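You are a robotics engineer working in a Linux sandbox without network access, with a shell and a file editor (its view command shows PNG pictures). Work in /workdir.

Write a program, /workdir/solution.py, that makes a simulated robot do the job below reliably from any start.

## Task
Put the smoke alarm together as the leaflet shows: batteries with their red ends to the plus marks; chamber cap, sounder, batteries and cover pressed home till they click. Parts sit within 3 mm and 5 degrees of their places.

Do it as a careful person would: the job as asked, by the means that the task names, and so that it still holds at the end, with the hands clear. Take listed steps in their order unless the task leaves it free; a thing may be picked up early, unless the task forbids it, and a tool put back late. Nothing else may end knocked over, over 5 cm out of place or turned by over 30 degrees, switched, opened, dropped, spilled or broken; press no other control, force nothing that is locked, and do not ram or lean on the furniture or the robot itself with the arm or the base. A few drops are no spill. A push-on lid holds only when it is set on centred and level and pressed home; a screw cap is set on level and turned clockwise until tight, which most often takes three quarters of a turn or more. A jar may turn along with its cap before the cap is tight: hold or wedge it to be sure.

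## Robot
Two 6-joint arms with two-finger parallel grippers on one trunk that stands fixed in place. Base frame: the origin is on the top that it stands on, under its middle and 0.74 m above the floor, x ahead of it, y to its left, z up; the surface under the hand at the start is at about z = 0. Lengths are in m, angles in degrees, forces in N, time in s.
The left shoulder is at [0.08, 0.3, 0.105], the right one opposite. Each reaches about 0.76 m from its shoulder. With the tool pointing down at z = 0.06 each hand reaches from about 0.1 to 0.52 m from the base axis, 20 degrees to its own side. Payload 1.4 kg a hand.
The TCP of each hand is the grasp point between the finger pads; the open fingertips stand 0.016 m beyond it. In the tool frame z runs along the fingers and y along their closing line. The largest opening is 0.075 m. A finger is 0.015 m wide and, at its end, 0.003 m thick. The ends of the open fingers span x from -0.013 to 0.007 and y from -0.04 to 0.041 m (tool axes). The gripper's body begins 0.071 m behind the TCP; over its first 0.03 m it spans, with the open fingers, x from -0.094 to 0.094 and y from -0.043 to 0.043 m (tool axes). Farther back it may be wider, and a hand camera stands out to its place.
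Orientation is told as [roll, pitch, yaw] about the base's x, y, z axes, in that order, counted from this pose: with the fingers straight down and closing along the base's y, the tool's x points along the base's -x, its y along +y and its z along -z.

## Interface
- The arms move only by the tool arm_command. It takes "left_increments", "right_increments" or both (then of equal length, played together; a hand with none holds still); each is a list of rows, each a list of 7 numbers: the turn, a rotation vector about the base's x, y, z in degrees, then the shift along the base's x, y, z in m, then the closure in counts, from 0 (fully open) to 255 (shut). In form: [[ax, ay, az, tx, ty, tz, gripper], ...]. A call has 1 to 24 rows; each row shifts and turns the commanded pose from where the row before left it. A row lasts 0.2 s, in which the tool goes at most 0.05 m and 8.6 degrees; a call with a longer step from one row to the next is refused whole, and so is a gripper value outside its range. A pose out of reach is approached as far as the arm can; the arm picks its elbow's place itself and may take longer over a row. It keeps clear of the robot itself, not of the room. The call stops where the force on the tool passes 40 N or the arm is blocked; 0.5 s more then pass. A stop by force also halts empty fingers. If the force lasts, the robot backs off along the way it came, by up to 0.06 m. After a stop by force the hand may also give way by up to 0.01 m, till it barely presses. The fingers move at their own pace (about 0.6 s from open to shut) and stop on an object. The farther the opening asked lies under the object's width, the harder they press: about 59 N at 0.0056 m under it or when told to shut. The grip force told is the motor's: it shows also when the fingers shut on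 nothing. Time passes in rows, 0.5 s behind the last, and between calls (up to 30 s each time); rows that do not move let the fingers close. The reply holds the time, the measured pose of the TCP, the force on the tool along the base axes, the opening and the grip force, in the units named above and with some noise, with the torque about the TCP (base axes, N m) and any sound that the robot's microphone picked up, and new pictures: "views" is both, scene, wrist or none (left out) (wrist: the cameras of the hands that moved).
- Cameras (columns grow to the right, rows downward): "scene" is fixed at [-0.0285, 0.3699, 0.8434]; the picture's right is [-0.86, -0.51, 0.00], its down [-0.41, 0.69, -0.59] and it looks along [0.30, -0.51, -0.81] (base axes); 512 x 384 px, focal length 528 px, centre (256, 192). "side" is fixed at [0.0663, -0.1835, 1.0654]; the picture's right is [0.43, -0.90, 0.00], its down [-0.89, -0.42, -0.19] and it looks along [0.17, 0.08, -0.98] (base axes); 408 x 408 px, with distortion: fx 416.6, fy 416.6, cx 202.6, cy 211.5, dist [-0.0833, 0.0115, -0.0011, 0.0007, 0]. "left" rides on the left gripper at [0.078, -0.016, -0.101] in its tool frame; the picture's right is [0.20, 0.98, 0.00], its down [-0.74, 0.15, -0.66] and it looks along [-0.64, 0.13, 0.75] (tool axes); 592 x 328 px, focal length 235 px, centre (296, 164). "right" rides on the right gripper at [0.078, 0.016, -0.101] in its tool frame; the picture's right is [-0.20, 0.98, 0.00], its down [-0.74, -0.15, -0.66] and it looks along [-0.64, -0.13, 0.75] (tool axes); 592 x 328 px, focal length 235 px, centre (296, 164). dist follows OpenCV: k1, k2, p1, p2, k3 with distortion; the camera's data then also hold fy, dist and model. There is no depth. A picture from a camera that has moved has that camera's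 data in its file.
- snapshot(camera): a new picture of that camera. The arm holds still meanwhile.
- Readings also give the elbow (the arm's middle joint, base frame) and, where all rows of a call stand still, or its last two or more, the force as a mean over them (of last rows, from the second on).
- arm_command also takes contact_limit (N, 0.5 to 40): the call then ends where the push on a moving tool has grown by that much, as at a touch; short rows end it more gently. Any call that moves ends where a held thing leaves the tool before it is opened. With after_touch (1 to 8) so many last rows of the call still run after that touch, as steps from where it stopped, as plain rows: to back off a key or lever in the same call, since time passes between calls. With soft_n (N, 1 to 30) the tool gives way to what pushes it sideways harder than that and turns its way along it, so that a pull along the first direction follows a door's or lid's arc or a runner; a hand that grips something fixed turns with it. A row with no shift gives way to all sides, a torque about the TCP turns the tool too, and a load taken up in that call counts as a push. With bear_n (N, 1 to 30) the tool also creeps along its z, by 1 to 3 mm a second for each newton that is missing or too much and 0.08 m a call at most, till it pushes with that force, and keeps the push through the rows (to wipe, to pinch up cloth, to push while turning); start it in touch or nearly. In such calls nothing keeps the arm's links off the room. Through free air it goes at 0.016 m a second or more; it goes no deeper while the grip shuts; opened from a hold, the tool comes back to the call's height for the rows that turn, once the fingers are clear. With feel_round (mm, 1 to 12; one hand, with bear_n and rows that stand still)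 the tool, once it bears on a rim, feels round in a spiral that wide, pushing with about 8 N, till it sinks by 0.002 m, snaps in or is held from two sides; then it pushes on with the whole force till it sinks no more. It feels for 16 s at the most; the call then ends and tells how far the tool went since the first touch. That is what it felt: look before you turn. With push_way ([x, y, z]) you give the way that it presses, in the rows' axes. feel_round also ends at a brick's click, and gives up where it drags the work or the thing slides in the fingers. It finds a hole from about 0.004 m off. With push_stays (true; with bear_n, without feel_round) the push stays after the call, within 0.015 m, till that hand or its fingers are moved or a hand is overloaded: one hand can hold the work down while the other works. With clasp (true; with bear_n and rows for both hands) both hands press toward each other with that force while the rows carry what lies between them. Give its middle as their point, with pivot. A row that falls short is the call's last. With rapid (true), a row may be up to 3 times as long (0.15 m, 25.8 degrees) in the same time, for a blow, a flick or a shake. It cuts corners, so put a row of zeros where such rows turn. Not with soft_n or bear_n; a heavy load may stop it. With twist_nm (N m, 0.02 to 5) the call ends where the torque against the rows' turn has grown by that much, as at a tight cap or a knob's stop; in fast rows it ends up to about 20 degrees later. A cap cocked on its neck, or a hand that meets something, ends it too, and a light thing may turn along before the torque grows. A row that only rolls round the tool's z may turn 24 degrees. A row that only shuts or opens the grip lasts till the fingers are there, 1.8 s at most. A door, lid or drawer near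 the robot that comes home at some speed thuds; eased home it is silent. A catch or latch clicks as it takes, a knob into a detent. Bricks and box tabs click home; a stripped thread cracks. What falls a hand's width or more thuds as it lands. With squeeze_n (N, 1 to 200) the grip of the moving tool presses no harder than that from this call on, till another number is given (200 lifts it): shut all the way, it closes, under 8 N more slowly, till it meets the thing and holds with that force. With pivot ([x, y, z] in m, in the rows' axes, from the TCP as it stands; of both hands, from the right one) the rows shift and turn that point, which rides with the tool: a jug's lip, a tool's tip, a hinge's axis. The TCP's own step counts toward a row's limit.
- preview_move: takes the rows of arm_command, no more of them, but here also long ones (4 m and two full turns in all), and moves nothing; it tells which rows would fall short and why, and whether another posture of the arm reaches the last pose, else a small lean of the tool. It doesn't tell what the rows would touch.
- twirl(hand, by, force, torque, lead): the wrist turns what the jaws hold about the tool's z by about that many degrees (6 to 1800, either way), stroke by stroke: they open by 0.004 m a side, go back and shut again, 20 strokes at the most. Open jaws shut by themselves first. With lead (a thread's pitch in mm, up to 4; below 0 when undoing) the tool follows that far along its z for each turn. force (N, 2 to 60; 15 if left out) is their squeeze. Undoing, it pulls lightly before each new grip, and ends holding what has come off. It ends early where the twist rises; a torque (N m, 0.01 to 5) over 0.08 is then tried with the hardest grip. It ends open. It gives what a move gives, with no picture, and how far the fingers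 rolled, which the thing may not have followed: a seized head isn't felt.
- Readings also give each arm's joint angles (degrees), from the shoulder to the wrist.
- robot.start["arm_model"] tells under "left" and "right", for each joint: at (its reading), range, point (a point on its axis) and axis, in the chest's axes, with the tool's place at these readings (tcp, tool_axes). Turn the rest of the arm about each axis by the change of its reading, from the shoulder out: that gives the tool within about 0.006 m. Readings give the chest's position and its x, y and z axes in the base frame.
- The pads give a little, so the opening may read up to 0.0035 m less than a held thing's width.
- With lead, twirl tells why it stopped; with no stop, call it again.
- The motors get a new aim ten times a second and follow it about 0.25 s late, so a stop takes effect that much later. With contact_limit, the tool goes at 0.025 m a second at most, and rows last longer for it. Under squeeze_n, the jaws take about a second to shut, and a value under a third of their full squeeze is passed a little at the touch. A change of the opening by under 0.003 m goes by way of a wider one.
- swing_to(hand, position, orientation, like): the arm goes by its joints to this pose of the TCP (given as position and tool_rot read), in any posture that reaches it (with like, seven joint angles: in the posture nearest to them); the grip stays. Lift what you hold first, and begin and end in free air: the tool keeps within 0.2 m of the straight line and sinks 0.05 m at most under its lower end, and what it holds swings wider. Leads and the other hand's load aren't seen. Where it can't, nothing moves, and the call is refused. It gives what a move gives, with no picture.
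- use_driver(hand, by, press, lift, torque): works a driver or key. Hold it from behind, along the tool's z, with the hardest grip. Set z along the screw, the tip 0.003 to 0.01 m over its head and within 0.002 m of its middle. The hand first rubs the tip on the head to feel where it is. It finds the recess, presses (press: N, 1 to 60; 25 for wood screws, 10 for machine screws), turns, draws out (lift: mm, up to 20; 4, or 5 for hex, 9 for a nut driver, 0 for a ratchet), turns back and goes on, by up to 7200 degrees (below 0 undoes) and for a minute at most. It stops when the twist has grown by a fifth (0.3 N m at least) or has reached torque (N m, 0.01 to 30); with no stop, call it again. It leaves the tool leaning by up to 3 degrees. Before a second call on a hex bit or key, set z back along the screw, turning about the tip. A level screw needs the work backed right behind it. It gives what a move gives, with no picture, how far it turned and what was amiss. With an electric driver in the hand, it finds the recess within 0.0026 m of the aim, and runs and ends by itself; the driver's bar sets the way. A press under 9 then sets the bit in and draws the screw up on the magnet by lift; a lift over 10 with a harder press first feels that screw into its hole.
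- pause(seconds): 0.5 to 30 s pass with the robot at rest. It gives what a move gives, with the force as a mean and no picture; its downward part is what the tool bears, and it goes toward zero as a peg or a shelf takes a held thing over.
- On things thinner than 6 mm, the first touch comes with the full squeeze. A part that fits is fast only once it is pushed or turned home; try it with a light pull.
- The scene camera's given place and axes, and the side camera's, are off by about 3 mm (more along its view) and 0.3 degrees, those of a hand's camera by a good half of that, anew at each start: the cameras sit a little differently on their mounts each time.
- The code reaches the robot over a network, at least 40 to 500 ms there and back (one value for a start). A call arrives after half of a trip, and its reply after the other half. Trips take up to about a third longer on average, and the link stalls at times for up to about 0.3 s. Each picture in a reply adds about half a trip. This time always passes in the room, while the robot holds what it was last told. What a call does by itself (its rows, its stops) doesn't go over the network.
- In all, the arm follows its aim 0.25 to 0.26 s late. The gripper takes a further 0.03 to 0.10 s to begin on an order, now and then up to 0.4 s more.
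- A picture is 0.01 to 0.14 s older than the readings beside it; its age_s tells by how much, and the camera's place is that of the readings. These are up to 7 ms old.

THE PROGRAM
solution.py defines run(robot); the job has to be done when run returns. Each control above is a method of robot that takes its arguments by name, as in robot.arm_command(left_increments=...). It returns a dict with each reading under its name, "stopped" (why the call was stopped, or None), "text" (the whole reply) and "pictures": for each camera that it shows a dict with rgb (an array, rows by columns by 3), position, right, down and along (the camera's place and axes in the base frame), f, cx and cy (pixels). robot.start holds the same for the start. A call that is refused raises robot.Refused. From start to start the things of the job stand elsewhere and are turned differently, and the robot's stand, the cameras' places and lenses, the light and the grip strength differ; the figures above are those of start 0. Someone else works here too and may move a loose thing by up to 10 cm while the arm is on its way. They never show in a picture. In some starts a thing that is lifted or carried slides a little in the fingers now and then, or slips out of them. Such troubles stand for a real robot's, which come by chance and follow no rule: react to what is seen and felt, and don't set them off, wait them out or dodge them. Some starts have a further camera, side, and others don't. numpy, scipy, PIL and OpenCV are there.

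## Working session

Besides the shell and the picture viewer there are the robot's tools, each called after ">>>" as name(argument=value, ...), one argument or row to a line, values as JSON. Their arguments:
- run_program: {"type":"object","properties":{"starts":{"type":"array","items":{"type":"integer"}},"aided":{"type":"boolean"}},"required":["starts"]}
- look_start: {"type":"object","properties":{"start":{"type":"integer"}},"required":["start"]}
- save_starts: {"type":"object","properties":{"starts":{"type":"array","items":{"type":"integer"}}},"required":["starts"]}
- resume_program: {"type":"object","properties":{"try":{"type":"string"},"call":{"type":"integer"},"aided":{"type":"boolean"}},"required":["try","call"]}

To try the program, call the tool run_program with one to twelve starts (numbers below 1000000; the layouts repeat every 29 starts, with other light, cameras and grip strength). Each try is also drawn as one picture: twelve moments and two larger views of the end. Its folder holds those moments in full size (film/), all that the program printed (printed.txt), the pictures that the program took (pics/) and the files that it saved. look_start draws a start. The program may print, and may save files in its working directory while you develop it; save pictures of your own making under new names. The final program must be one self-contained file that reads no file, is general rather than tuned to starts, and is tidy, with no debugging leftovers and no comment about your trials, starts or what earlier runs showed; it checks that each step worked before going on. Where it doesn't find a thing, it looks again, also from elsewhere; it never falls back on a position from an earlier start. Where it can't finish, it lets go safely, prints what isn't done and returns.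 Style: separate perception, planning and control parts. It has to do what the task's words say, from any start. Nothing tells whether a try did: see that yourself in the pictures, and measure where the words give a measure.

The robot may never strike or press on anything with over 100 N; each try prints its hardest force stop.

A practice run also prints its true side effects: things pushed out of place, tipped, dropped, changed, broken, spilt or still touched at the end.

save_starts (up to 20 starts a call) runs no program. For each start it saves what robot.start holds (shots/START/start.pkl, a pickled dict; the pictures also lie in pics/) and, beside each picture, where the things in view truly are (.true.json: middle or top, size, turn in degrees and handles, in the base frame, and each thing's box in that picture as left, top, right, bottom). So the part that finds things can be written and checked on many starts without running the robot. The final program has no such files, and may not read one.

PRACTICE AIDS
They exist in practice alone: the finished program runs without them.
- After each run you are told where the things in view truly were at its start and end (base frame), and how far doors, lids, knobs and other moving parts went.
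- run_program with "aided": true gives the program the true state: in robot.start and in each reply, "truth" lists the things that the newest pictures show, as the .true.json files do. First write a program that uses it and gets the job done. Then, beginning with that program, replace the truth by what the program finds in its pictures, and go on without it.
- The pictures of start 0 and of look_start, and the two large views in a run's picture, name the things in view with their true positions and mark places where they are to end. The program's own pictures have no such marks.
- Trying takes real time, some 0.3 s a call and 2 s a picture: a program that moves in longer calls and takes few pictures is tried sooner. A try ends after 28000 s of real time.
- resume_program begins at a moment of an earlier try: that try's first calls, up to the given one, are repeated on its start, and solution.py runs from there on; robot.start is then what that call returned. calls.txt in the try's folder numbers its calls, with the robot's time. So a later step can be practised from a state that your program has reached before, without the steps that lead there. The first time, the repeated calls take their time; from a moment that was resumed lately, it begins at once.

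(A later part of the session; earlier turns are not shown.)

```bash
cd /workdir; cat src/a_geometry.py src/b_things.py
```

```text
"""Assembles the smoke alarm with two arms and their wrist cameras.

Lengths are in mm and angles in degrees. Poses are 4 x 4 matrices.
"""
import re
from functools import cached_property

import cv2
import numpy as np
from scipy.optimize import least_squares
from scipy.spatial import ConvexHull
from scipy.spatial.transform import Rotation

inv = np.linalg.inv
norm = np.linalg.norm
X, Y, Z = 0, 1, 2


class Setback(Exception):
    """A step did not work out."""


class Surprise(Setback):
    """Things turned out to lie otherwise than a plan took them to."""


# =============================================================================
# Geometry
# =============================================================================

def pose(rotation=np.eye(3), position=(0, 0, 0)):
    rotation, position = np.asarray(rotation), np.asarray(position)
    T = np.zeros(np.broadcast_shapes(rotation.shape[:-2], position.shape[:-1]) + (4, 4))
    T[..., :3, :3], T[..., :3, 3], T[..., 3, 3] = rotation, position, 1
    return T


def shift(x=0, y=0, z=0):
    return pose(position=np.stack(np.broadcast_arrays(x, y, z), -1))


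def turn(axis, angle):
    c, s = np.cos(np.radians(angle)), np.sin(np.radians(angle))
    T = np.zeros(np.shape(angle) + (4, 4)) + np.eye(4)
    i, j = (axis + 1) % 3, (axis + 2) % 3
    T[..., i, i], T[..., i, j], T[..., j, i], T[..., j, j] = c, -s, s, c
    return T


def standing(x, y, yaw=0, z=0):
    return shift(x, y, z) @ turn(Z, yaw)


def apply(T, points):
    points = np.asarray(points, float)
    moved = np.atleast_2d(points) @ np.swapaxes(T[..., :3, :3], -1, -2) + T[..., None, :3, 3]
    return moved[..., 0, :] if points.ndim == 1 else moved


def nudged(T, step):
    """T shifted by step[:3] and turned about its own origin by step[3:], in outer axes."""
    step = np.asarray(step, float)
    spin = Rotation.from_rotvec(step[..., 3:], degrees=True).as_matrix()
    return pose(spin @ T[..., :3, :3], T[..., :3, 3] + step[..., :3])


def gap(A, B):
    """The step that nudges A into B."""
    spin = Rotation.from_matrix(B[..., :3, :3] @ np.swapaxes(A[..., :3, :3], -1, -2))
    return np.concatenate([B[..., :3, 3] - A[..., :3, 3], spin.as_rotvec(degrees=True)], -1)


def distance(A, B):
    return norm((A - B)[:3, 3])


def heading(vector):
    return np.degrees(np.arctan2(vector[..., 1], vector[..., 0]))


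def wrapped(angle):
    return (angle + 180) % 360 - 180


class Solid:
    """A convex body with a colour."""

    def __init__(self, corners, colour=None, planes=None):
        self.corners, self.colour = np.asarray(corners, float), colour
        if planes is None:
            planes = np.unique(ConvexHull(self.corners).equations.round(5), axis=0)
        self.planes = planes

    def at(self, T):
        return Solid(apply(T, self.corners), self.colour, self.planes @ inv(T))

    def clearance(self, points):
        """How far the points lie outside; never more than the true distance."""
        return (points @ self.planes[:, :3].T + self.planes[:, 3]).max(-1)

    def entry(self, eye, points, margin=0.0):
        """The share of the way from the eye to each point at which the body begins, or inf."""
        start = self.planes[:, :3] @ eye + self.planes[:, 3] - margin
        slope = (points - eye) @ self.planes[:, :3].T + 1e-9
        crossing = -start / slope
        enter = np.where(slope < 0, crossing, 0).max(-1)
        leave = np.where(slope > 0, crossing, np.inf).min(-1)
        return np.where(enter < leave, np.maximum(enter, 0), np.inf)


def block(xs, ys, zs, colour=None):
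    return Solid([(x, y, z) for x in xs for y in ys for z in zs], colour)


def ring_points(radius, z, count, x=0.0, y=0.0):
    a = (np.arange(count) + 0.5) * 2 * np.pi / count
    return np.c_[x + radius * np.cos(a), y + radius * np.sin(a), np.full(count, z)]


def drum(radius, zs, colour=None, x=0.0, y=0.0):
    return Solid(np.vstack([ring_points(radius, z, 24, x, y) for z in zs]), colour)


def placed(solids, T):
    return [solid.at(T) for solid in solids]


def hidden(eye, points, solids, margin):
    covered = np.zeros(len(points), bool)
    for solid in solids:
        covered |= solid.entry(eye, points, margin) < 1
    return covered


# =============================================================================
# The robot
# =============================================================================

SIDES = {"left": -1, "right": 1}
DOWN = turn(Y, 180)
UPPER_ARM, FOREARM, WRIST_DROP = 264.0, (245.0, 0.0, 60.0), 74.0
TCP_OFFSET = (44.0, 0.0, 166.2)
JOINT_LOW = np.array([-148, -88, 2, -88, 2, -118.0])
JOINT_HIGH = np.array([173, 118, 175, 88, 178, 118.0])
OPENING = 75.0
FINGERTIP = 16.0


def shoulder(side):
    return np.array([60.0, -300.0 * side, 105.0])


def link_poses(side, joints):
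    """Poses of the upper arm, forearm, wrist, wrist centre and tool."""
    q = np.moveaxis(np.asarray(joints, float), -1, 0)
    upper = shift(*shoulder(side)) @ turn(Z, side * q[0]) @ shift(20) @ turn(Y, q[1])
    fore = upper @ shift(z=UPPER_ARM) @ turn(Y, q[2] - 90)
    wrist = fore @ shift(*FOREARM) @ turn(Y, q[3] - 90)
    centre = wrist @ shift(z=-WRIST_DROP) @ turn(X, -side * (q[4] - 90))
    tool = centre @ turn(Z, -side * q[5]) @ DOWN @ shift(*TCP_OFFSET)
    return upper, fore, wrist, centre, tool


def forward(side, joints):
    return link_poses(side, joints)[-1]


def inverse(side, tool):
    """Joint angles for tool poses, elbow up; the elbow's is nan where they are too far."""
    centre = apply(tool, -np.array(TCP_OFFSET)) - shoulder(side)
    swing = heading(centre)
    R = turn(Z, -swing) @ tool @ DOWN
    pitch = np.arctan2(R[..., 0, 2], R[..., 2, 2])
    roll = np.degrees(np.arcsin(np.clip(-R[..., 1, 2], -1, 1)))
    spin = np.degrees(np.arctan2(R[..., 1, 0], R[..., 1, 1]))
    out = np.hypot(centre[..., 0], centre[..., 1]) - 20 + WRIST_DROP * np.sin(pitch)
    up = centre[..., 2] + WRIST_DROP * np.cos(pitch)
    fore = norm(FOREARM)
    cosine = (out ** 2 + up ** 2 - UPPER_ARM ** 2 - fore ** 2) / (2 * UPPER_ARM * fore)
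    bend = np.arccos(np.where(np.abs(cosine) < 0.999, cosine, np.nan))
    lift = np.degrees(np.arctan2(out, up)
                      - np.arctan2(fore * np.sin(bend), UPPER_ARM + fore * np.cos(bend)))
    elbow = np.degrees(bend + np.arctan2(FOREARM[2], FOREARM[0]))
    return np.stack([side * swing, lift, elbow, np.degrees(pitch) + 180 - lift - elbow,
                     90 - side * roll, -side * spin], -1)


def joint_room(joints):
    """The least angle that is left to a joint's limit or to the stretched elbow."""
    room = np.minimum(joints - JOINT_LOW - (0, 0, 28, 0, 0, 0), JOINT_HIGH - joints)
    return np.nan_to_num(room.min(-1), nan=-99.0)


def jacobian(side, joints):
    """Step of the tool for one degree of each joint, in columns."""
    return gap(forward(side, joints), forward(side, joints + 0.01 * np.eye(6))).T / 0.01


def nominal_mount(side):
    """The wrist camera's pose in the tool frame."""
    mount = shift(77.8, 15.7, -101.0) @ turn(Z, 101.7) @ turn(X, -41.07)
    return np.diag([1, side, 1, 1]) @ mount @ np.diag([side, 1, 1, 1])


# A finger's corners: x, z and the thickness outward from its pad.
FINGER = np.array([(x, y, z) for x, z, thick in (
    (7, 16, 2), (0, 16, 2), (8.5, -9, 5), (-21, -7, 5), (8.5, -57, 24), (-46, -36, 12), (8.5, -66, 25), (-50, -66, 25))
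    for y in (0, thick)])
FINGERS = {k: [Solid(corners * (1, k, 1)) for corners in (FINGER[:8], FINGER[4:])] for k in (-1, 1)}
PALM = block((-94, 14), (-62, 62), (-100, -59))


def hand_solids(opening):
    return [PALM] + [solid.at(shift(y=k * opening / 2)) for k in FINGERS for solid in FINGERS[k]]


def arm_balls(side, opening):
    """Balls (x, y, z, radius) that cover each link of link_poses, in its own frame."""
    fingers = [(x, k * (opening / 2 + y), z, radius) for k in (-1, 1) for x, y, z, radius in (
        (5, 1.5, 14, 2), (1, 1.5, 14, 2), (5, 2, 6, 3), (-5, 2, 6, 3), (4, 2, -3, 4), (-12, 2, -3, 4), (3, 4, -16, 6),
        (-10, 4, -16, 6), (-22, 4, -16, 6), (0, 7, -32, 10), (-28, 6, -32, 10), (-4, 12, -56, 15), (-40, 12, -56, 15))]
    palm = [(x, y, -85, 26) for x in (-8, -70) for y in (-40, 0, 40)]
    camera = [(82, 16 * side, -112, 30), (40, 8 * side, -110, 25)]
    return [np.array(balls, float) for balls in (
        [(0, 0, z, 48) for z in (0, 66, 132, 198, 264)],
        [(0, 0, 0, 45), (60, 0, 55, 42), (120, 0, 60, 38), (180, 0, 60, 38), (245, 0, 60, 45)],
        [(30, 0, -25, 40), (75, 0, -70, 40), (30, 0, -74, 38)],
        [(0, 0, 0, 40), (0, 0, -45, 38)],
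        fingers + palm + camera)]


def body_balls(side, joints, opening, load=np.zeros((0, 4))):
    """Centres, radii and link numbers of the balls that cover an arm and its load."""
    groups = arm_balls(side, opening)
    groups[-1] = np.vstack([groups[-1], load])
    centres = [apply(T, balls[:, :3]) for T, balls in zip(link_poses(side, joints), groups)]
    links = np.repeat(np.arange(len(groups)), [len(balls) for balls in groups])
    return np.concatenate(centres, -2), np.vstack(groups)[:, 3], links


def axis_distance(points, start, end):
    way = np.subtract(end, start)
    share = np.clip(((points - start) * way).sum(-1) / (way * way).sum(-1), 0, 1)
    return norm(points - start - share[..., None] * way, axis=-1)


def guard_room(joints, opening):
    """How far a posture is from being refused as too near the robot's own body; the same for both arms.

    The robot keeps balls round its hand out of capsules round its mast, foot and upper arm.
    """
    upper, _, wrist, _, tool = link_poses(1, joints)
    half = opening / 2
    pairs = ((-1, half + 1.5, -4, 18), (-44, half - 12.5, -67, 48), (-3, half + 12.5, -60, 24), (-99, 53, -67, 5))
    balls = np.vstack([pairs, np.multiply(pairs, (1, -1, 1, 1)), (88, 21, -114, 19), (-63, 7, -87, 41)])
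    centres = np.concatenate([apply(tool, balls[:, :3]), apply(wrist, [(81, 16, -76)])], -2)
    capsules = (((-5, 0, 0), (-5, 0, 39), 46), ((15, 0, 60), (-226, 0, 600), 19),
                ((60, -372, 45), (60, -228, 45), 33), ((60, -300, 101), (60, -300, 103), 56),
                (apply(upper, [(-2, 0, 28)]), apply(upper, [(-50, 0, 264)]), 43))
    gaps = np.min([axis_distance(centres, start, end) - radius for start, end, radius in capsules], 0)
    return (gaps - np.r_[balls[:, 3], 20]).min(-1)


def arm_solids(side, joints, opening):
    """Convex bodies round the links of an arm, to tell what it hides."""
    centres, radii, links = body_balls(side, joints, opening)
    spokes = np.array([(x, y, z) for x in (-1, 0, 1) for y in (-1, 0, 1) for z in (-1, 0, 1) if x or y or z])
    shells = centres[:, None] + radii[:, None, None] * spokes / norm(spokes, axis=1)[:, None]
    groups = [links == 0, links == 1, (links == 2) | (links == 3), (links == 4) & (radii > 20)]
    return ([Solid(shells[group].reshape(-1, 3)) for group in groups]
            + placed(hand_solids(opening), forward(side, joints)))
from a_geometry import *  # BUILD-DROP


# =============================================================================
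# What the things look like
# =============================================================================
# An outline is an array with one row for each sample of an edge: its point, the
# edge's direction, a direction across it, and weights on red, green and blue that
# grow that way (all zero where any change of colour will do).

ANY, LIGHTER, GREENER, REDDER, BLUER, WOODIER, BROWNER = (
    (0, 0, 0), (0, 1, 0), (-0.7, 1, -0.3), (1, -1, 0), (0, 0, 1), (0.7, 0.3, -1), (0.7, 0, -1))


def samples(points, along, across, change):
    return np.hstack(np.broadcast_arrays(points, along, across, change)).astype(float)


def line(start, end, across, count, change=ANY, spare=0.12):
    start, way = np.array(start, float), np.subtract(end, start)
    points = start + way * np.linspace(spare, 1 - spare, count)[:, None]
    return samples(points, way / norm(way), across, change)


def rectangle(x, y, half_x, half_y, z, count, change=ANY, spare=0.12):
    """Its colour change is the one met going outward."""
    corners = [(x + a * half_x, y + b * half_y, z) for a, b in ((1, -1), (1, 1), (-1, 1), (-1, -1))]
    ways = ((1, 0, 0), (0, 1, 0), (-1, 0, 0), (0, -1, 0))
    return np.vstack([line(corners[k], corners[(k + 1) % 4], ways[k], count, change, spare)
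                      for k in range(4)])


def circle(radius, z, count, change=ANY, x=0.0, y=0.0):
    """Its colour change is the one met going outward."""
    out = ring_points(1, 0, count)
    return samples(out * radius + (x, y, z), np.cross((0, 0, 1), out), out, change)


def facing(outline, eye):
    return ((eye - outline[:, :3]) * outline[:, 6:9]).sum(1) > 0


def near(outline, eye):
    return outline[facing(outline, eye)]


def far(outline, eye):
    return outline[~facing(outline, eye)]


def flanks(radius, zs, eye, count, change=ANY, x=0.0, y=0.0):
    """The two lines along which an upright cylinder stands out from what lies behind it."""
    way = eye - (x, y, 0)
    spread = np.degrees(np.arccos(min(1, radius / norm(way[:2]))))
    outs = [turn(Z, heading(way) + k * spread)[:3, X] for k in (-1, 1)]
    return np.vstack([line(*[out * radius + (x, y, z) for z in zs], out, count, change) for out in outs])


def silhouette(radius, zs, eye, count, change=ANY, x=0.0, y=0.0):
    return np.vstack([near(circle(radius, zs[0], count, change, x, y), eye),
                      far(circle(radius, zs[1], count, change, x, y), eye),
                      flanks(radius, zs, eye, int((zs[1] - zs[0]) / 3), change, x, y)])


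def moved(outline, T):
    R = T[:3, :3].T
    return np.hstack([apply(T, outline[:, :3]), outline[:, 3:6] @ R, outline[:, 6:9] @ R, outline[:, 9:]])


def less(change):
    return -np.array(change)


class Thing:
    """A rigid thing: its coloured solids and its outline as seen from an eye in its own frame."""

    def __init__(self, name, solids, outline=None, round=False):
        self.name, self.solids, self.outline, self.round = name, solids, outline, round
        self.corners = np.vstack([np.zeros(3)] + [solid.corners for solid in solids])
        self.height, self.radius = self.corners[:, Z].max(), norm(self.corners[:, :2], axis=1).max()


def fingers_outline(eye):
    edges = []
    for k in (-1, 1):
        for start, end, across, count in (
                ((8.5, 1.4, 11.1), (8.5, 4.9, -8), (0, k, 0), 12), ((8.5, 5, -12), (8.4, 21, -50), (0, k, 0), 12),
                ((8.5, 0.6, 11.1), (8.5, 2.4, 11.1), (0, 0, 1), 4), ((-4.6, -1, 10), (-20.1, -0.7, -7), (-1, 0, 0), 8),
                ((-21.9, -0.4, -9), (-45.8, 1.2, -36), (-1, 0, 0), 8)):
            edges.append(line(*(np.array([start, end]) + (0, OPENING / 2, 0)) * (1, k, 1), across, count))
    return np.vstack(edges)


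OPEN_FINGERS = Thing("fingers", [], fingers_outline)

# The base: origin on the table under the middle of the white dish, plus marks toward -y.
BOARD_HALF, BOARD_TOP, FLANGE, FLOOR, RIM, BAY_X = (87.2, 109.1), 18.3, 22.3, 27.7, 30.8, 44.0
PINS = ((-15, -12), (15, 46))
BOLTS = [(x, y) for x in (-73, 73) for y in (-94.9, 94.9)]


def base_outline(eye):
    rim = circle(66.8, RIM, 90, less(BLUER))
    steepness = ((rim[:, :3] - eye) * rim[:, 6:9]).sum(1) / (eye[Z] - RIM)
    edges = [far(rectangle(0, 0, *BOARD_HALF, BOARD_TOP, 36, less(WOODIER), 0.04), eye),
             near(rectangle(0, 0, *BOARD_HALF, 0.4, 16, less(WOODIER), 0.04), eye), rim[steepness > 0.45],
             far(circle(71.4, FLANGE, 90, WOODIER), eye), near(circle(71.4, BOARD_TOP, 90, WOODIER), eye)]
    edges += [far(circle(5.1, 23.3, 6, WOODIER, x, y), eye) for x, y in BOLTS] * 3
    for x in (-BAY_X, BAY_X):
        strip = np.vstack([rectangle(x, -10, 5.8, 6, FLOOR, 5, LIGHTER), rectangle(x, 5, 5.8, 9, FLOOR, 7, LIGHTER)])
        plus = rectangle(np.copysign(38.27, x), -36.45, 5.3, 5.3, FLOOR, 5, LIGHTER)
        edges += [strip[strip[:, 6] != 0], plus, line((x - 6, -3.1, FLOOR), (x + 6, -3.1, FLOOR), (0, -1, 0), 5, REDDER)]
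    return np.vstack(edges)


BASE = Thing("base", [block((-87.2, 87.2), (-109.1, 109.1), (0, BOARD_TOP), "wood"),
                      drum(69, (BOARD_TOP, FLOOR - 0.2), "white")]
             + [block((x - 10, x + 10), (y - 3, y + 3), (FLOOR, 40)) for x in (-BAY_X, BAY_X) for y in (-17.6, 17.6)]
             + [block((x - 6, x + 6), (y - 2, y + 2), (FLOOR, 45)) for x in (-BAY_X, BAY_X) for y in (-26.5, 26.5)]
             + [block((x - 6, x + 6), (-15, 15), (FLOOR - 1, FLOOR)) for x in (-BAY_X, BAY_X)]
             + [drum(2.4, (FLOOR, 40), x=x, y=y) for x, y in PINS], base_outline)


def tool_down(yaw, pitch=0):
    """The tool's orientation; a positive pitch swings the fingers away from the camera."""
    return turn(Z, yaw) @ turn(Y, -np.asarray(pitch)) @ DOWN


# A fine grip will put a part in; a rough one only moves it to another place on the table,
# and an awkward one does so where no other will.
FINE, ROUGH, AWKWARD = range(3)


class Grip:
    """A way to hold a part: where the fingertips go, how wide it is there, and how the tool stands.

    Fingers that come with a skew or a roll swing the part round as they close.
    """

    def __init__(self, tips, width, yaw, pitch, roll, skew, rank, cost):
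        self.tips, self.width, self.rank = np.array(tips, float), width, rank
        self.span = (width + 8 * abs(np.sin(np.radians(skew)))) / np.cos(np.radians(skew))
        askew = shift(*tips) @ turn(Z, yaw + skew) @ turn(X, roll)
        self.T = askew @ tool_down(0, pitch) @ shift(-3, 0, -FINGERTIP)
        self.swing = askew @ turn(Z, -yaw) @ shift(*-self.tips)
        self.cost = cost + 0.3 * min(abs(pitch), 30) + 0.1 * (abs(roll) + abs(skew)) + 2 * rank


def grips(tips, width, yaws=(0,), rank=FINE, rolls=(0,), skews=(0,), cost=0):
    return [Grip(tips, width, yaw, pitch, roll, skew, max(rank, abs(pitch) // 10 - 2), cost)
            for yaw in yaws for roll in rolls for skew in skews for pitch in range(-40, 41, 10)]


class Part(Thing):
    """A part of the alarm, with its origin under its middle, and how it is handled.

    lead_in: how far over its seat it first meets something; catch: how far over its seat
    it may come to rest when it has found its way in.
    """

    def __init__(self, name, solids, outline, grips, lead_in, catch, clicks=False, round=True):
        super().__init__(name, solids, outline, round)
        self.grips, self.lead_in, self.catch, self.clicks = grips, lead_in, catch, clicks
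        self.spins = turn(Z, np.arange(0, 360, 15 if round else 360))
        self.in_hand = self.in_place = self

    def on_any_ground(self):
        """The part as it looks against something other than the table."""
        return Thing(self.name, self.solids, lambda eye: self.outline(eye) * np.repeat((1, 0), (9, 3)))


CHAMBER_Y, POST_Y = -32.0, 32.0
CHIPS = ((-16, 14.45, 3.5), (-15, 1.45, 4.5), (14, 8.45, 5.5), (15, -4.55, 2.5))


def circuit_outline(eye):
    return np.vstack([far(rectangle(0, 0, 21, 53, 2, 22, less(GREENER), 0.05), eye),
                      near(rectangle(0, 0, 21, 53, 1.5, 22, less(GREENER), 0.05), eye),
                      *[circle(3.05, 2, 10, GREENER, x, y) for x, y in PINS],
                      circle(12.3, 26, 36, LIGHTER, y=CHAMBER_Y), far(circle(15.5, 24, 30, y=CHAMBER_Y), eye),
                      near(circle(18.7, 2, 30, GREENER, y=CHAMBER_Y), eye),
                      far(rectangle(0, 0, 7.05, 7.05, 6.2, 4, GREENER), eye),
                      far(circle(4.9, 6.8, 16, less(REDDER), y=POST_Y), eye)]
                     + [rectangle(x, y, 2, half, 3.1, 2, GREENER, 0.3) for x, y, half in CHIPS])


CIRCUIT = Part("circuit board",
               [block((-21, 21), (-53, 53), (0, 2), "green"), drum(15.5, (2, 24), "dark", y=CHAMBER_Y),
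                drum(13.5, (24, 26), "dark", y=CHAMBER_Y), drum(18.7, (2, 7), "dark", y=CHAMBER_Y),
                block((-7, 7), (-7, 7), (2, 6.2)), drum(3.5, (6, 17)), drum(4.9, (2, 7), y=POST_Y)],
               circuit_outline,
               grips((0, CHAMBER_Y, 12), 31, np.r_[-135:-44:15]) + grips((0, CHAMBER_Y, 12), 31, np.r_[45:136:15], cost=2)
               + grips((0, CHAMBER_Y, 18), 31, np.r_[-30:31:15, 150:211:15], ROUGH)
               + grips((0, 0, 3), 14, (90,), AWKWARD) + grips((0, POST_Y, 3), 10, np.r_[0:360:30], AWKWARD),
               lead_in=9, catch=4, round=False)


def screen_outline(eye):
    return np.vstack([near(circle(18.95, 0, 50, BROWNER), eye), far(circle(18.9, 9.4, 50, BROWNER), eye),
                      circle(16, 9.7, 50, less(BROWNER))])


SCREEN = Part("insect screen", [drum(18.9, (0, 9), "dark"), drum(18.9, (9, 9.5), "glint"), drum(15.5, (9, 9.6))],
              screen_outline, grips((0, 0, 2), 38), lead_in=19, catch=6)

CAP = Part("chamber cap", [drum(18.8, (0, 10.7), "dark"), drum(17.5, (10, 12), "dark")],
           lambda eye: silhouette(18.9, (0, 10.75), eye, 60, (1.4, 0.6, -2)), grips((0, 0, 3.5), 38), lead_in=10, catch=5, clicks=True)


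def screen_rim(eye):
    rim = circle(16, 9.7, 70, LIGHTER)
    return rim[rim[:, 6:8] @ eye[:2] > 0.3 * norm(eye[:2])]


SCREEN.in_hand, SCREEN.in_place = SCREEN.on_any_ground(), Thing(SCREEN.name, [], screen_rim)
CAP.in_hand = CAP.in_place = CAP.on_any_ground()

SOUNDER = Part("sounder", [drum(15, (0, 15), "cream"), drum(14, (15, 16), "cream"), drum(3.9, (15, 16.1))],
               lambda eye: np.vstack([silhouette(15.05, (0, 14.95), eye, 50), circle(3.87, 16.15, 20, BLUER)]),
               grips((0, 0, 4), 30), lead_in=6, catch=3.5, clicks=True)

PLUNGER = Part("plunger", [drum(8, (0, 41), "red"), drum(6.3, (41, 43), "red")],
               lambda eye: silhouette(8, (0, 41), eye, 30, less(REDDER)), grips((0, 0, 22), 16), lead_in=11, catch=5)

# A battery lies along its y, with the red end toward -y.
CELL_AXES = shift(z=7.3) @ turn(X, 90)


def battery_outline(eye):
    eye = apply(inv(CELL_AXES), eye)
    ends = [(11.8, (1, 0, -1), near), (23.75, less(REDDER), near), (-23.75, (-1, 0, 1), near if eye[Z] > -24 else far)]
    edges = [flanks(7.3, (-23, 11), eye, 14, less(BLUER)), flanks(7.3, (12, 23), eye, 4, less(REDDER))]
    for z, change, seen in ends + [(23.75, (1, 0, -1), far)] * int(eye[Z] > 24):
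        edges.append(seen(circle(7.3, z, 24, change), eye))
        edges[-1][:, 6:9] = (0, 0, 1)
    return moved(np.vstack(edges), CELL_AXES)


BATTERY = Part("battery", placed([drum(7.3, (-23.75, 11.8), "blue"), drum(7.3, (11.8, 23.75), "red")], CELL_AXES),
               battery_outline,
               grips((0, 0, 2.5), 14.5, (-90, 90)) + grips((0, -1, 3), 50, (0, 180), ROUGH)
               + [grip for y in (-14, 14) for grip in grips((0, y, 2.5), 14.5, (-90, 90), ROUGH)
                  + grips((0, y, 4), 14.5, (-90, 90), AWKWARD, (-10, 0, 10), (-32, -16, 0, 16, 32))],
               lead_in=15, catch=9, clicks=True, round=False)


def cover_outline(eye):
    top = circle(71, 37.8, 100, less(BLUER))
    return np.vstack([top if norm(eye[:2]) < 90 else far(top, eye),
                      far(circle(26.9, 52.2, 50, less(LIGHTER)), eye), near(circle(9.05, 54, 24, LIGHTER), eye)])


COVER = Part("cover", [drum(71, (0, 30)), drum(71, (30, 37.8), "white"), drum(69, (37, 40), "white"),
                       drum(26.9, (40, 52), "white"), drum(25, (52, 53.9), "white"), drum(9, (53, 54))],
             cover_outline, grips((0, 0, 42), 54), lead_in=12, catch=6.5, clicks=True)

# The steps of the leaflet: each part, and its seat on the base or on the circuit board.
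STEPS = ((CIRCUIT, BASE, (0, 0, 30.7)), (SCREEN, CIRCUIT, (0, CHAMBER_Y, 7)), (CAP, CIRCUIT, (0, CHAMBER_Y, 16.5)),
         (SOUNDER, CIRCUIT, (0, POST_Y, 2)), (PLUNGER, CIRCUIT, (0, 0, 6.2)),
         (BATTERY, BASE, (BAY_X, 1, 29.8)), (BATTERY, BASE, (-BAY_X, 1, 29.8)), (COVER, BASE, (0, 0, FLANGE)))

# The leaflet leans on an easel that faces its -x. The sheet's own x runs up its slope.
SHEET = shift(-96.4, 0, 5.4) @ turn(Y, -60)


def leaflet_outline(eye):
    return moved(np.vstack([line((0, -210.4, 0), (0, 210.4, 0), (1, 0, 0), 40, LIGHTER, 0.02)]
                           + [line((0, y, 0), (297, y, 0), (0, -y / 210, 0), 24, LIGHTER, 0.02) for y in (-210.4, 210.4)]), SHEET)


LEAFLET = Thing("leaflet", [Solid([(x, y, z) for y in (-210, 210) for x, z in ((-96, 0), (-96, 5), (54, 265), (97, 0))])],
                leaflet_outline)

# Fields on the sheet: from and to along x, from and to along y, and whether they are light or dark.
PRINT = ((2, 9, -205, 205, 1), (12, 85, 162, 205, 1), (12, 75, -52, 40, 1), (12, 85, -205, -150, 1), (275, 292, -205, -15, 1),
         (14, 76, -141, -60, -1), (18, 72, 60, 140, -1), (200, 248, 110, 185, -1), (186, 228, -198, -4, -1),
         (98, 138, 4, 196, -1), (-8, -30, -205, -70, -1), (-8, -30, -70, 70, -1), (-8, -30, 70, 205, -1))

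BATTERY_REST = Thing("battery rest", [block((-34, 34), (-35, 35), (0, 6), "dark"), block((-25, 25), (-28, 28), (6, 11), "dark")])

# The loose things in the order in which they are looked for: their main colour, the size
# and the height of its patch, and the least rating that counts as a find.
HALLMARKS = {COVER: ("white", 65, 38, 0.42), BATTERY: ("blue", 12, 10, 0.36), CIRCUIT: ("green", 30, 2, 0.36),
             BATTERY_REST: ("dark", 38, 6, 0.48), SOUNDER: ("cream", 15, 11, 0.38), PLUNGER: ("red", 12, 25, 0.5),
             SCREEN: ("glint", 26, 9, 0.475), CAP: ("dark", 19, 9, 0.44)}

# The surroundings in the frame of the base, and the robot's fixed parts in its own.
ANY_EASEL = Solid([(x, y, z) for y in (-370, 370) for x, z in ((105, 0), (220, 267), (425, 267), (425, 0))])
WALLS = [block((425, 900), (-2000, 2000), (0, 2000)), block((-2000, 2000), (610, 900), (0, 2000))]
ROBOT_FEET = [drum(60, (0, 70)), Solid(np.vstack([ring_points(42, 60, 8), ring_points(52, 600, 8, x=-220)]))] + [
    solid for y in (-300, 300) for solid in (drum(44, (0, 110), x=60, y=y), block((24, 96), (y - 100, y + 100), (0, 2)))]
```

```bash
cd /workdir; cat src/c_perception.py
```

```text
from b_things import *  # BUILD-DROP


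# =============================================================================
# Perception
# =============================================================================

# Colours as log red/green, log blue/green and log brightness, taken relative to the
# table's: the middle and the spread of each.
COLOURS = {
    "table": ((0, 0, -0.1), (0.04, 0.04, 0.35)),
    "wood": ((0.11, -0.3, 0.15), (0.06, 0.12, 0.35)),
    "white": ((-0.16, 0.08, 0.72), (0.05, 0.05, 0.25)),
    "cream": ((-0.08, -0.14, 0.45), (0.045, 0.08, 0.4)),
    "dark": ((-0.16, 0.1, -0.65), (0.055, 0.055, 0.5)),
    "green": ((-0.7, -0.28, -0.1), (0.25, 0.15, 0.4)),
    "blue": ((-0.5, 0.6, 0), (0.22, 0.2, 0.45)),
    "red": ((0.85, 0.02, -0.3), (0.35, 0.17, 0.55)),
}
TABLE_TINT = np.array([0.2, -0.14, 4.5])
PALETTE = list(COLOURS) + ["glint"]


class View:
    """A picture, the pose of its camera, and the solids known to stand in its way."""

    def __init__(self, picture, T=None, blockers=()):
        self.picture, self.rgb = picture, np.asarray(picture["rgb"], np.float32)
        self.focal = np.array([picture["f"], picture.get("fy", picture["f"])])
        self.centre = np.array([picture["cx"], picture["cy"]]) - 0.5
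        self.distortion = picture.get("dist")
        if T is None:
            axes = np.c_[picture["right"], picture["down"], picture["along"]]
            T = pose(Rotation.from_matrix(axes).as_matrix(), 1000 * np.array(picture["position"]))
        self.T, self.blockers = T, list(blockers)

    @property
    def eye(self):
        return self.T[:3, 3]

    def project(self, points):
        local = apply(inv(self.T), points)
        flat = np.where(local[..., 2:] > 10, local[..., :2] / np.maximum(local[..., 2:], 10), 5.0)
        if self.distortion is not None:
            k1, k2, p1, p2, k3 = self.distortion
            x, y, r2 = flat[..., :1], flat[..., 1:], np.minimum((flat ** 2).sum(-1, keepdims=True), 2)
            flat = (flat * (1 + r2 * (k1 + r2 * (k2 + r2 * k3)) + 2 * (p1 * y + p2 * x)) + r2 * (p2, p1))
        return flat * self.focal + self.centre

    def rays(self, pixels):
        flat = (np.asarray(pixels, float) - self.centre) / self.focal
        if self.distortion is not None:
            flat = cv2.undistortPoints(flat[:, None], np.eye(3), np.array(self.distortion, float))[:, 0]
        return np.c_[flat, np.ones(len(flat))] @ self.T[:3, :3].T

    def behind(self, solids):
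        """The same view with more in its way."""
        return View(self.picture, self.T, self.blockers + list(solids))

    def seen_from(self, T):
        """The same view, with the camera and what is in its way moved to where it truly was."""
        return View(self.picture, T, placed(self.blockers, T @ inv(self.T)))

    def doubt(self, point):
        """How far off a place on the table may be when it is told from this view."""
        return 2 + 0.008 * norm(self.eye - point) ** 2 / self.eye[Z]

    def inside(self, pixels, border=0):
        return ((pixels >= border) & (pixels < np.array(self.rgb.shape[1::-1]) - 1 - border)).all(-1)

    def pick(self, image, points):
        """The values of an image of this view at the points; zero outside it."""
        pixels = self.project(points)
        column, row = np.moveaxis(np.clip(pixels + 0.5, 0, np.array(image.shape[1::-1]) - 1).astype(int), -1, 0)
        return image[row, column] * self.inside(pixels)[..., None]

    def sees(self, points, margin=1.5):
        return self.inside(self.project(points), 3) & ~hidden(self.eye, points, self.blockers, margin)

    def tints(self):
        r, g, b = np.log(self.rgb + 6).transpose(2, 0, 1)
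        return np.dstack([r - g, b - g, (r + g + b) / 3])

    @cached_property
    def table_tint(self):
        """The commonest brownish tint in the picture."""
        tints = self.tints()[::3, ::3].reshape(-1, 3)
        mode = TABLE_TINT
        for spread in [(0.12, 0.12, 0.3)] * 2 + [(0.06, 0.06, 0.3)] * 5:
            weights = np.exp(-(((tints - mode) / spread) ** 2 + ((tints - TABLE_TINT) / (0.2, 0.2, 0.6)) ** 2).sum(1))
            mode = (weights @ tints + TABLE_TINT) / (weights.sum() + 1)
        return mode

    @cached_property
    def balanced(self):
        """The picture without its camera's colour cast."""
        red, blue, _ = np.clip(TABLE_TINT - self.table_tint, -0.15, 0.15)
        return self.rgb * np.exp([red, 0, blue], dtype=np.float32)

    @cached_property
    def colours(self):
        """For each pixel, the chance of each colour of the palette; a glint is a thin light line."""
        tints = self.tints() - self.table_tint.astype(np.float32)
        odds = np.dstack([(1 + (((tints - middle) / spread) ** 2).sum(-1) / 4) ** -4
                          for middle, spread in np.array(list(COLOURS.values()), np.float32)])
        chances = odds / (odds.sum(-1, keepdims=True) + 1e-3)
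        ridges = cv2.morphologyEx(cv2.GaussianBlur(tints[..., 2] + tints[..., 1], None, 0.6), cv2.MORPH_TOPHAT, np.ones((13, 13)))
        return np.dstack([chances, np.clip(ridges / 0.3 - 0.3, 0, 1) * (1 - chances[..., 0])])

    @cached_property
    def open(self):
        """1 for each pixel that no blocker covers, else 0."""
        return self.uncovered(self.blockers)

    def uncovered(self, solids):
        mask = np.ones(self.rgb.shape[:2], np.uint8)
        for solid in solids:
            corners = apply(inv(self.T), solid.corners)
            ahead, behind = corners[corners[:, Z] > 20], corners[corners[:, Z] <= 20, None]
            cuts = behind + (ahead - behind) * (20 - behind[..., Z:]) / (ahead - behind)[..., Z:]
            if len(ahead):
                pixels = self.project(apply(self.T, np.vstack([ahead, *cuts])))
                cv2.fillConvexPoly(mask, cv2.convexHull(pixels.round().astype(np.int32)), 0)
        return mask.astype(np.float32)


def scattered(low, high, count):
    """Points spread evenly over a rectangle."""
    return low + np.subtract(high, low) * (np.arange(1, count + 1)[:, None] * (0.7549, 0.5698) % 1)


def patches(view, thing, T, count):
    """Points of the thing that show a known colour and points just outside its silhouette.

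    Returns them in the thing's frame with a weight for each colour of the palette; the
    weighted chances of those colours add up to 1 where the thing shows perfectly.
    """
    back = inv(T)
    eye = apply(back, view.eye)
    pixel = norm(eye) / view.focal[0]
    rim = pixel + max(0.16 * thing.radius, 5.0, 3 * pixel)
    pixels = view.project(apply(T, thing.corners))
    rays = view.rays(scattered(pixels.min(0) - 1.2 * rim / pixel, pixels.max(0) + 1.2 * rim / pixel, count))
    ends = eye + 4 * norm(eye) * rays @ back[:3, :3].T
    depths, blur, fringe = (np.array([solid.entry(eye, ends, margin) for solid in thing.solids]) for margin in (0, pixel, rim))
    depth, shown = depths.min(0), np.array([str(solid.colour) for solid in thing.solids])[depths.argmin(0)]
    hit = np.isfinite(depth)
    around = np.isfinite(fringe.min(0)) & ~np.isfinite(blur.min(0))
    level = (thing.corners.mean(0) - eye) @ (ends - eye).T / ((ends - eye) ** 2).sum(1)
    points = eye + (ends - eye) * np.where(hit, depth, level)[:, None]
    weights = np.zeros((len(points), len(PALETTE)), np.float32)
    for colour in set(shown[hit]) & set(PALETTE):
        mine = hit & (shown == colour)
        weights[mine, PALETTE.index(colour)] = mine.sum() ** -0.5
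    weights /= max(weights.sum(), 1e-6)
    weights[around] = -weights.sum(0) / max(around.sum(), 1)
    used = weights.any(1)
    return points[used], weights[used]


class Matcher:
    """Rates how well the colours of a view agree with a thing near a given pose.

    With a lone weight, that much of the rating asks for bare table all round the thing.
    """

    def __init__(self, view, thing, T, lone=0.0, count=520):
        self.view = view
        self.points, weights = patches(view, thing, T, count)
        self.shares = np.c_[np.maximum(weights, 0).sum(1), np.maximum(-weights, 0).sum(1)]
        weights[:, 0] += lone * self.shares[:, 1]
        used = np.flatnonzero(weights.any(0))
        self.weights, self.lone = weights[:, used], lone
        self.image = np.dstack([view.colours[..., used] * view.open[..., None], view.open])

    def rating(self, poses):
        """The rating of each pose, and the share of the thing that is in sight there."""
        values = self.view.pick(self.image, apply(poses, self.points))
        agreement = np.einsum("...pc,pc->...p", values[..., :-1], self.weights) @ (self.shares > 0)
        seen = values[..., -1] @ self.shares
        return (agreement / np.maximum(seen, 0.2)).sum(-1) - self.lone, seen.min(-1)


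def search(rate, T, spread, rounds=8, count=240, seed=0):
    """The best rated pose about T, by drawing ever closer round the best draws."""
    random = np.random.default_rng(seed)
    middle, scatter = np.zeros(6), np.diag(np.square(spread, dtype=float))
    for turn_number in range(rounds):
        steps = random.multivariate_normal(middle, scatter, count * (4 if turn_number == 0 else 1))
        merit = rate(nudged(T, steps)) - 0.004 * ((steps / np.maximum(spread, 1e-6)) ** 2).sum(1)
        best = steps[np.argsort(-merit)[:count // 10]]
        middle, scatter = best.mean(0), 0.25 * scatter + np.cov(best.T)
    T = nudged(T, middle)
    return T, float(rate(T))


def find_edges(view, outline, reach):
    """For samples of edges in the view's frame: the normals and the pixels where the edges are."""
    pixels = view.project(outline[:, :3])
    along = view.project(outline[:, :3] + 0.1 * outline[:, 3:6]) - pixels
    along /= norm(along, axis=1, keepdims=True) + 1e-9
    normals = along[:, ::-1] * (-1, 1)
    across = view.project(outline[:, :3] + 0.1 * outline[:, 6:9]) - pixels
    normals *= np.where((across * normals).sum(1) < 0, -1, 1)[:, None]
    half = max(3, int(reach))
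    offsets = np.arange(-4 * reach - half - 1, 4 * reach + half + 1.01) / 4
    profile = 0
    for aside in (-1, 0, 1):
        grid = ((pixels + aside * along)[:, None] + offsets[:, None] * normals[:, None]).astype(np.float32)
        profile = profile + cv2.remap(view.balanced, grid, None, cv2.INTER_CUBIC, borderMode=cv2.BORDER_REPLICATE) / 3
    rise, offsets, change = profile[:, 2 * half:] - profile[:, :-2 * half], offsets[half:-half], outline[:, 9:]
    strength = np.where(change.any(1)[:, None], np.einsum("nsc,nc->ns", rise, change), norm(rise, axis=2) / 1.7)
    peak = (strength * np.exp(-0.5 * (offsets / reach) ** 2))[:, 1:-1].argmax(1) + 1
    before, top, after = (strength[np.arange(len(peak)), peak + k] for k in (-1, 0, 1))
    offset = offsets[peak] + 0.25 * np.clip((before - after) / (2 * (before - 2 * top + after) - 1e-6), -1, 1)
    found = (top > 4) & (np.abs(offset) < reach - 0.3)
    return found, normals, pixels + offset[:, None] * normals


def visible_outline(view, thing, T):
    eye = apply(inv(T), view.eye)
    outline = thing.outline(eye)
    return outline[~hidden(eye, outline[:, :3], thing.solids, -0.6) & view.sees(apply(T, outline[:, :3]))]


def fit(views, thing, guess, spread, reaches=(6, 4, 2.5, 2), start=None, axes=np.eye(3)):
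    """The pose that lays the thing's outline on the edges in the views, and the share that it meets.

    The spread tells how far the pose may lie from the guess, along and about the axes.
    """
    T, share = guess if start is None else start, 0.0
    stiffness = np.kron(np.eye(2), axes) / np.square(spread) @ np.kron(np.eye(2), axes.T)
    probes = np.vstack([np.zeros(6), 0.01 * np.eye(6)])
    for reach in reaches:
        matches, total = [], 0
        for view in views:
            outline = visible_outline(view, thing, T)
            if len(outline):
                found, normals, pixels = find_edges(view, moved(outline, T), reach)
                matches.append((view, outline[found, :3], normals[found], pixels[found]))
                total += len(outline)
        if total < 12:
            return T, 0.0
        for _ in range(5):
            misses = np.hstack([((view.project(apply(nudged(T, probes), points)) - pixels) * normals).sum(-1)
                                for view, points, normals, pixels in matches])
            slopes = (misses[1:] - misses[0]) / 0.01
            weighted = slopes / (1 + (5 * misses[0] / reach) ** 2) / (0.3 * reach) ** 2
            T = nudged(T, -np.linalg.solve(weighted @ slopes.T + stiffness,
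                                           weighted @ misses[0] + stiffness @ gap(guess, T)))
        share = (np.abs(misses[0]) < 0.7).sum() / total
    return T, share


def sight(view, thing, T, doubt):
    """The camera's pose as told by a fixed thing at T in its picture, or None."""
    spread = np.array([1, 1, 1, 0.4, 0.4, 0.4]) * doubt
    seen, share = fit([view], thing, T, spread, (8, 5, 3, 2, 2))
    for seed in range(3):
        if share < 0.75:
            start, _ = search(joint_rating([view], thing, T), T, doubt * np.array([1, 1, 0.6, 0.15, 0.15, 0.2]), seed=seed)
            seen, share = max((seen, share), fit([view], thing, T, spread, (14, 10, 7, 5, 3, 2, 2), start),
                              key=lambda result: result[1])
    return T @ inv(seen) @ view.T if share > 0.65 else None


def joint_rating(views, thing, T):
    """A rating of poses near T over all views, each counting as far as it shows the thing."""
    matchers = [Matcher(view, thing, T) for view in views]

    def rate(poses):
        ratings, shares = np.moveaxis([matcher.rating(poses) for matcher in matchers], 1, 0)
        return (ratings * shares).sum(0) / np.maximum(shares.sum(0), 0.7)

    return rate


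def print_rating(views):
    """A rating of poses of the leaflet: how well its light and dark fields go with the brightness seen."""
    points = np.vstack([scattered((x0, y0), (x1, y1), 24) for x0, x1, y0, y1, _ in PRINT])
    points = np.maximum(apply(SHEET, np.c_[points, np.zeros(len(points))]), (-999, -999, 0))
    shades = np.repeat([field[-1] for field in PRINT], 24)
    maps = [np.dstack([np.clip(view.tints()[..., 2] - view.table_tint[2], -0.1, 1), view.open]) for view in views]

    def rate(poses):
        total, in_sight = 0, 0
        for view, levels in zip(views, maps):
            light, seen = np.moveaxis(view.pick(levels, apply(poses, points)), -1, 0)
            count = seen.sum(-1, keepdims=True) + 1e-6
            a, b = (seen * (each - (seen * each).sum(-1, keepdims=True) / count) for each in (light, shades))
            total += (a * b).sum(-1) / np.sqrt(((a * a).sum(-1) + 0.5) * ((b * b).sum(-1) + 20)) * seen.mean(-1)
            in_sight += seen.mean(-1)
        return total / np.maximum(in_sight, 0.5)

    return rate


def sweep(rate, frame, xs, ys, yaws):
    """The best rated pose among those standing on a grid in the frame."""
    x, y, yaw = (axis.ravel() for axis in np.meshgrid(xs, ys, yaws))
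    poses = frame @ standing(x, y, yaw)
    return poses[np.argmax(np.concatenate([rate(batch) for batch in np.array_split(poses, len(poses) // 1000 + 1)]))]


def find_base(views):
    T = sweep(joint_rating(views, BASE, standing(320, 0)), np.eye(4),
              np.arange(120, 521, 20), np.arange(-440, 441, 20), np.arange(-75, 91, 15))
    T, rating = search(joint_rating(views, BASE, T), T, (15, 15, 0, 0, 0, 6), 6, 100)
    return fit(views, BASE, T, (8, 8, 0.01, 0.01, 0.01, 3), (5, 3, 2))[0] if rating > 0.35 else None


def find_leaflet(views, base):
    rate = print_rating(views)
    T = sweep(rate, base, np.arange(200, 361, 10), np.arange(-240, 241, 12), np.arange(-24, 25, 4))
    T, rating = search(rate, T, (10, 10, 0, 0, 0, 4), 6, 100)
    return fit(views, LEAFLET, T, (4, 4, 0.01, 0.01, 0.01, 2), (4, 3, 2))[0] if rating > 0.6 else None


def aligned(view, base):
    """A fixed camera's view, shifted so that it shows the base where that is taken to be."""
    T, share = fit([view], BASE, base, (8, 8, 0.01, 0.01, 0.01, 0.3), (5, 3, 2))
    return View(view.picture, shift(*(base - T)[:3, 3]) @ view.T, view.blockers) if share > 0.5 else view


def blobs(view, thing, base, count):
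    """Places where the view shows a patch of the thing's main colour and size amid bare table."""
    colour, size, height, _ = HALLMARKS[thing]
    x, y = np.mgrid[-380:421:4, -600:601:4]
    places = apply(base, np.dstack([x, y, np.full(x.shape, height)]))
    levels = view.pick(np.dstack([view.colours[..., PALETTE.index(colour)], 1 - view.colours[..., 0]]) * view.open[..., None], places)
    inner, outer = (cv2.GaussianBlur(levels, None, width * size) for width in (0.15, 0.45))
    response = (inner[..., 0] - outer[..., 0]) * (1 - outer[..., 1]) ** 2
    peaks = (response == cv2.dilate(response, np.ones((size // 2 + 3,) * 2))) & (response > 0.02)
    return places[peaks][np.argsort(-response[peaks])[:count], :2]


def examine(view, thing, place):
    """The best pose of a thing that stands near the place, and its rating."""
    size, trials = HALLMARKS[thing][1], []
    steps = np.linspace(-0.8, 0.8, 9 if thing.round else 7) * size
    for yaw in [0] if thing.round else range(0, 360, 60):
        rate = lone_rating(view, thing, standing(*place, yaw), 200)
        T = sweep(rate, standing(*place, yaw), steps, steps, [0] if thing.round else (-20, 0, 20))
        trials.append((rate(T), T))
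    T = max(trials, key=lambda trial: trial[0])[1]
    return search(lone_rating(view, thing, T), T, (0.2 * size, 0.2 * size, 0, 0, 0, 10 * (not thing.round)), 4, 40)


def lone_rating(view, thing, T, count=520):
    """A rating of poses near T for a thing that lies by itself on the table."""
    matcher = Matcher(view, thing, T, 0.6, count)

    def rate(poses):
        rating, seen = matcher.rating(poses)
        return rating - np.maximum(0.7 - seen, 0)

    return rate


def find_things(view, base, wanted):
    """Those of the wanted things that a view shows, each with its pose and rating.

    What has been found is masked in the view for the things that follow.
    """
    found = []
    for thing in filter(wanted.count, HALLMARKS):
        trials = [examine(view, thing, place) for place in blobs(view, thing, base, 10 if thing is SCREEN else 4)]
        for T, rating in sorted(trials, key=lambda trial: -trial[1]):
            kept = [U for other, U, _ in found if other is thing]
            if rating > HALLMARKS[thing][3] and len(kept) < wanted.count(thing) and all(distance(T, U) > 28 for U in kept):
                found.append((thing, T, rating))
                view.open = view.open * cv2.erode(view.uncovered(placed(thing.solids, T)), np.ones((3, 3)))
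    return found


def best_fit(fits):
    return max(fits, key=lambda result: result[1])


def refit(view, thing, calm, spread, axes):
    """A fit that may stray by the spread from a calm one, if that is clearly better; else the calm one."""
    T, share = calm
    if share > 0.88:
        return calm
    steps = np.random.default_rng(0).normal(size=(10, 6)) * spread @ np.kron(np.eye(2), axes.T)
    loose = best_fit(fit([view], thing, T, spread, (8, 5, 3, 2, 2), nudged(T, 0.7 * step), axes) for step in steps)
    return loose if loose[1] > max(share + 0.12, 0.7) else calm


def locate(view, part, T, doubt):
    """The pose of a part that stands near T, and the share of its outline that the view bears out.

    The share is zero where the colours are not the part's, as with a battery the other way round.
    """
    start, depths, spin = T, (0,), 0.01 if part.round else doubt
    if doubt > 2:
        start, _ = search(joint_rating([view], part, T), T, (doubt, doubt, 0.3 * doubt, 0, 0, 0.5 * spin))
        depths = (0, -5, 5, -10, 10)
    spread = (doubt + 2, doubt + 2, min(doubt, 6) + 1, 0.5, 0.5, spin)
    ray = (start[:3, 3] - view.eye) / norm(start[:3, 3] - view.eye)
    calm = best_fit(fit([view], part, T, spread, (5, 3, 2, 2), shift(*ray * depth) @ start) for depth in depths)
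    T, share = refit(view, part, calm, (3, 3, 3, 7, 0.3, 2), T[:3, :3]) if part is BATTERY else calm
    return T, share * (joint_rating([view], part, T)(T) > 0.38)


def locate_held(view, part, T):
    """The same for a part in the fingers, with the view and the poses in the tool's frame."""
    spin = 0.01 if part.round else 1.5
    calm = fit([view], part.in_hand, T, (1.5, 1.5, 0.5, 0.3, 1, spin))
    return refit(view, part.in_hand, calm, (4, 1, 4, 0.3, 7, spin), np.eye(3))


def locate_seated(view, part, seat):
    """The same for a part that has been let go at its seat."""
    spread, reaches = ((0.7, 0.7, 1.5, 0.5, 0.5, 0.1), (4, 3, 2)) if part is SCREEN else ((2, 2, 2, 1, 1, 1), (6, 4, 2.5, 2))
    return fit([view], part.in_place, seat, spread, reaches)
```

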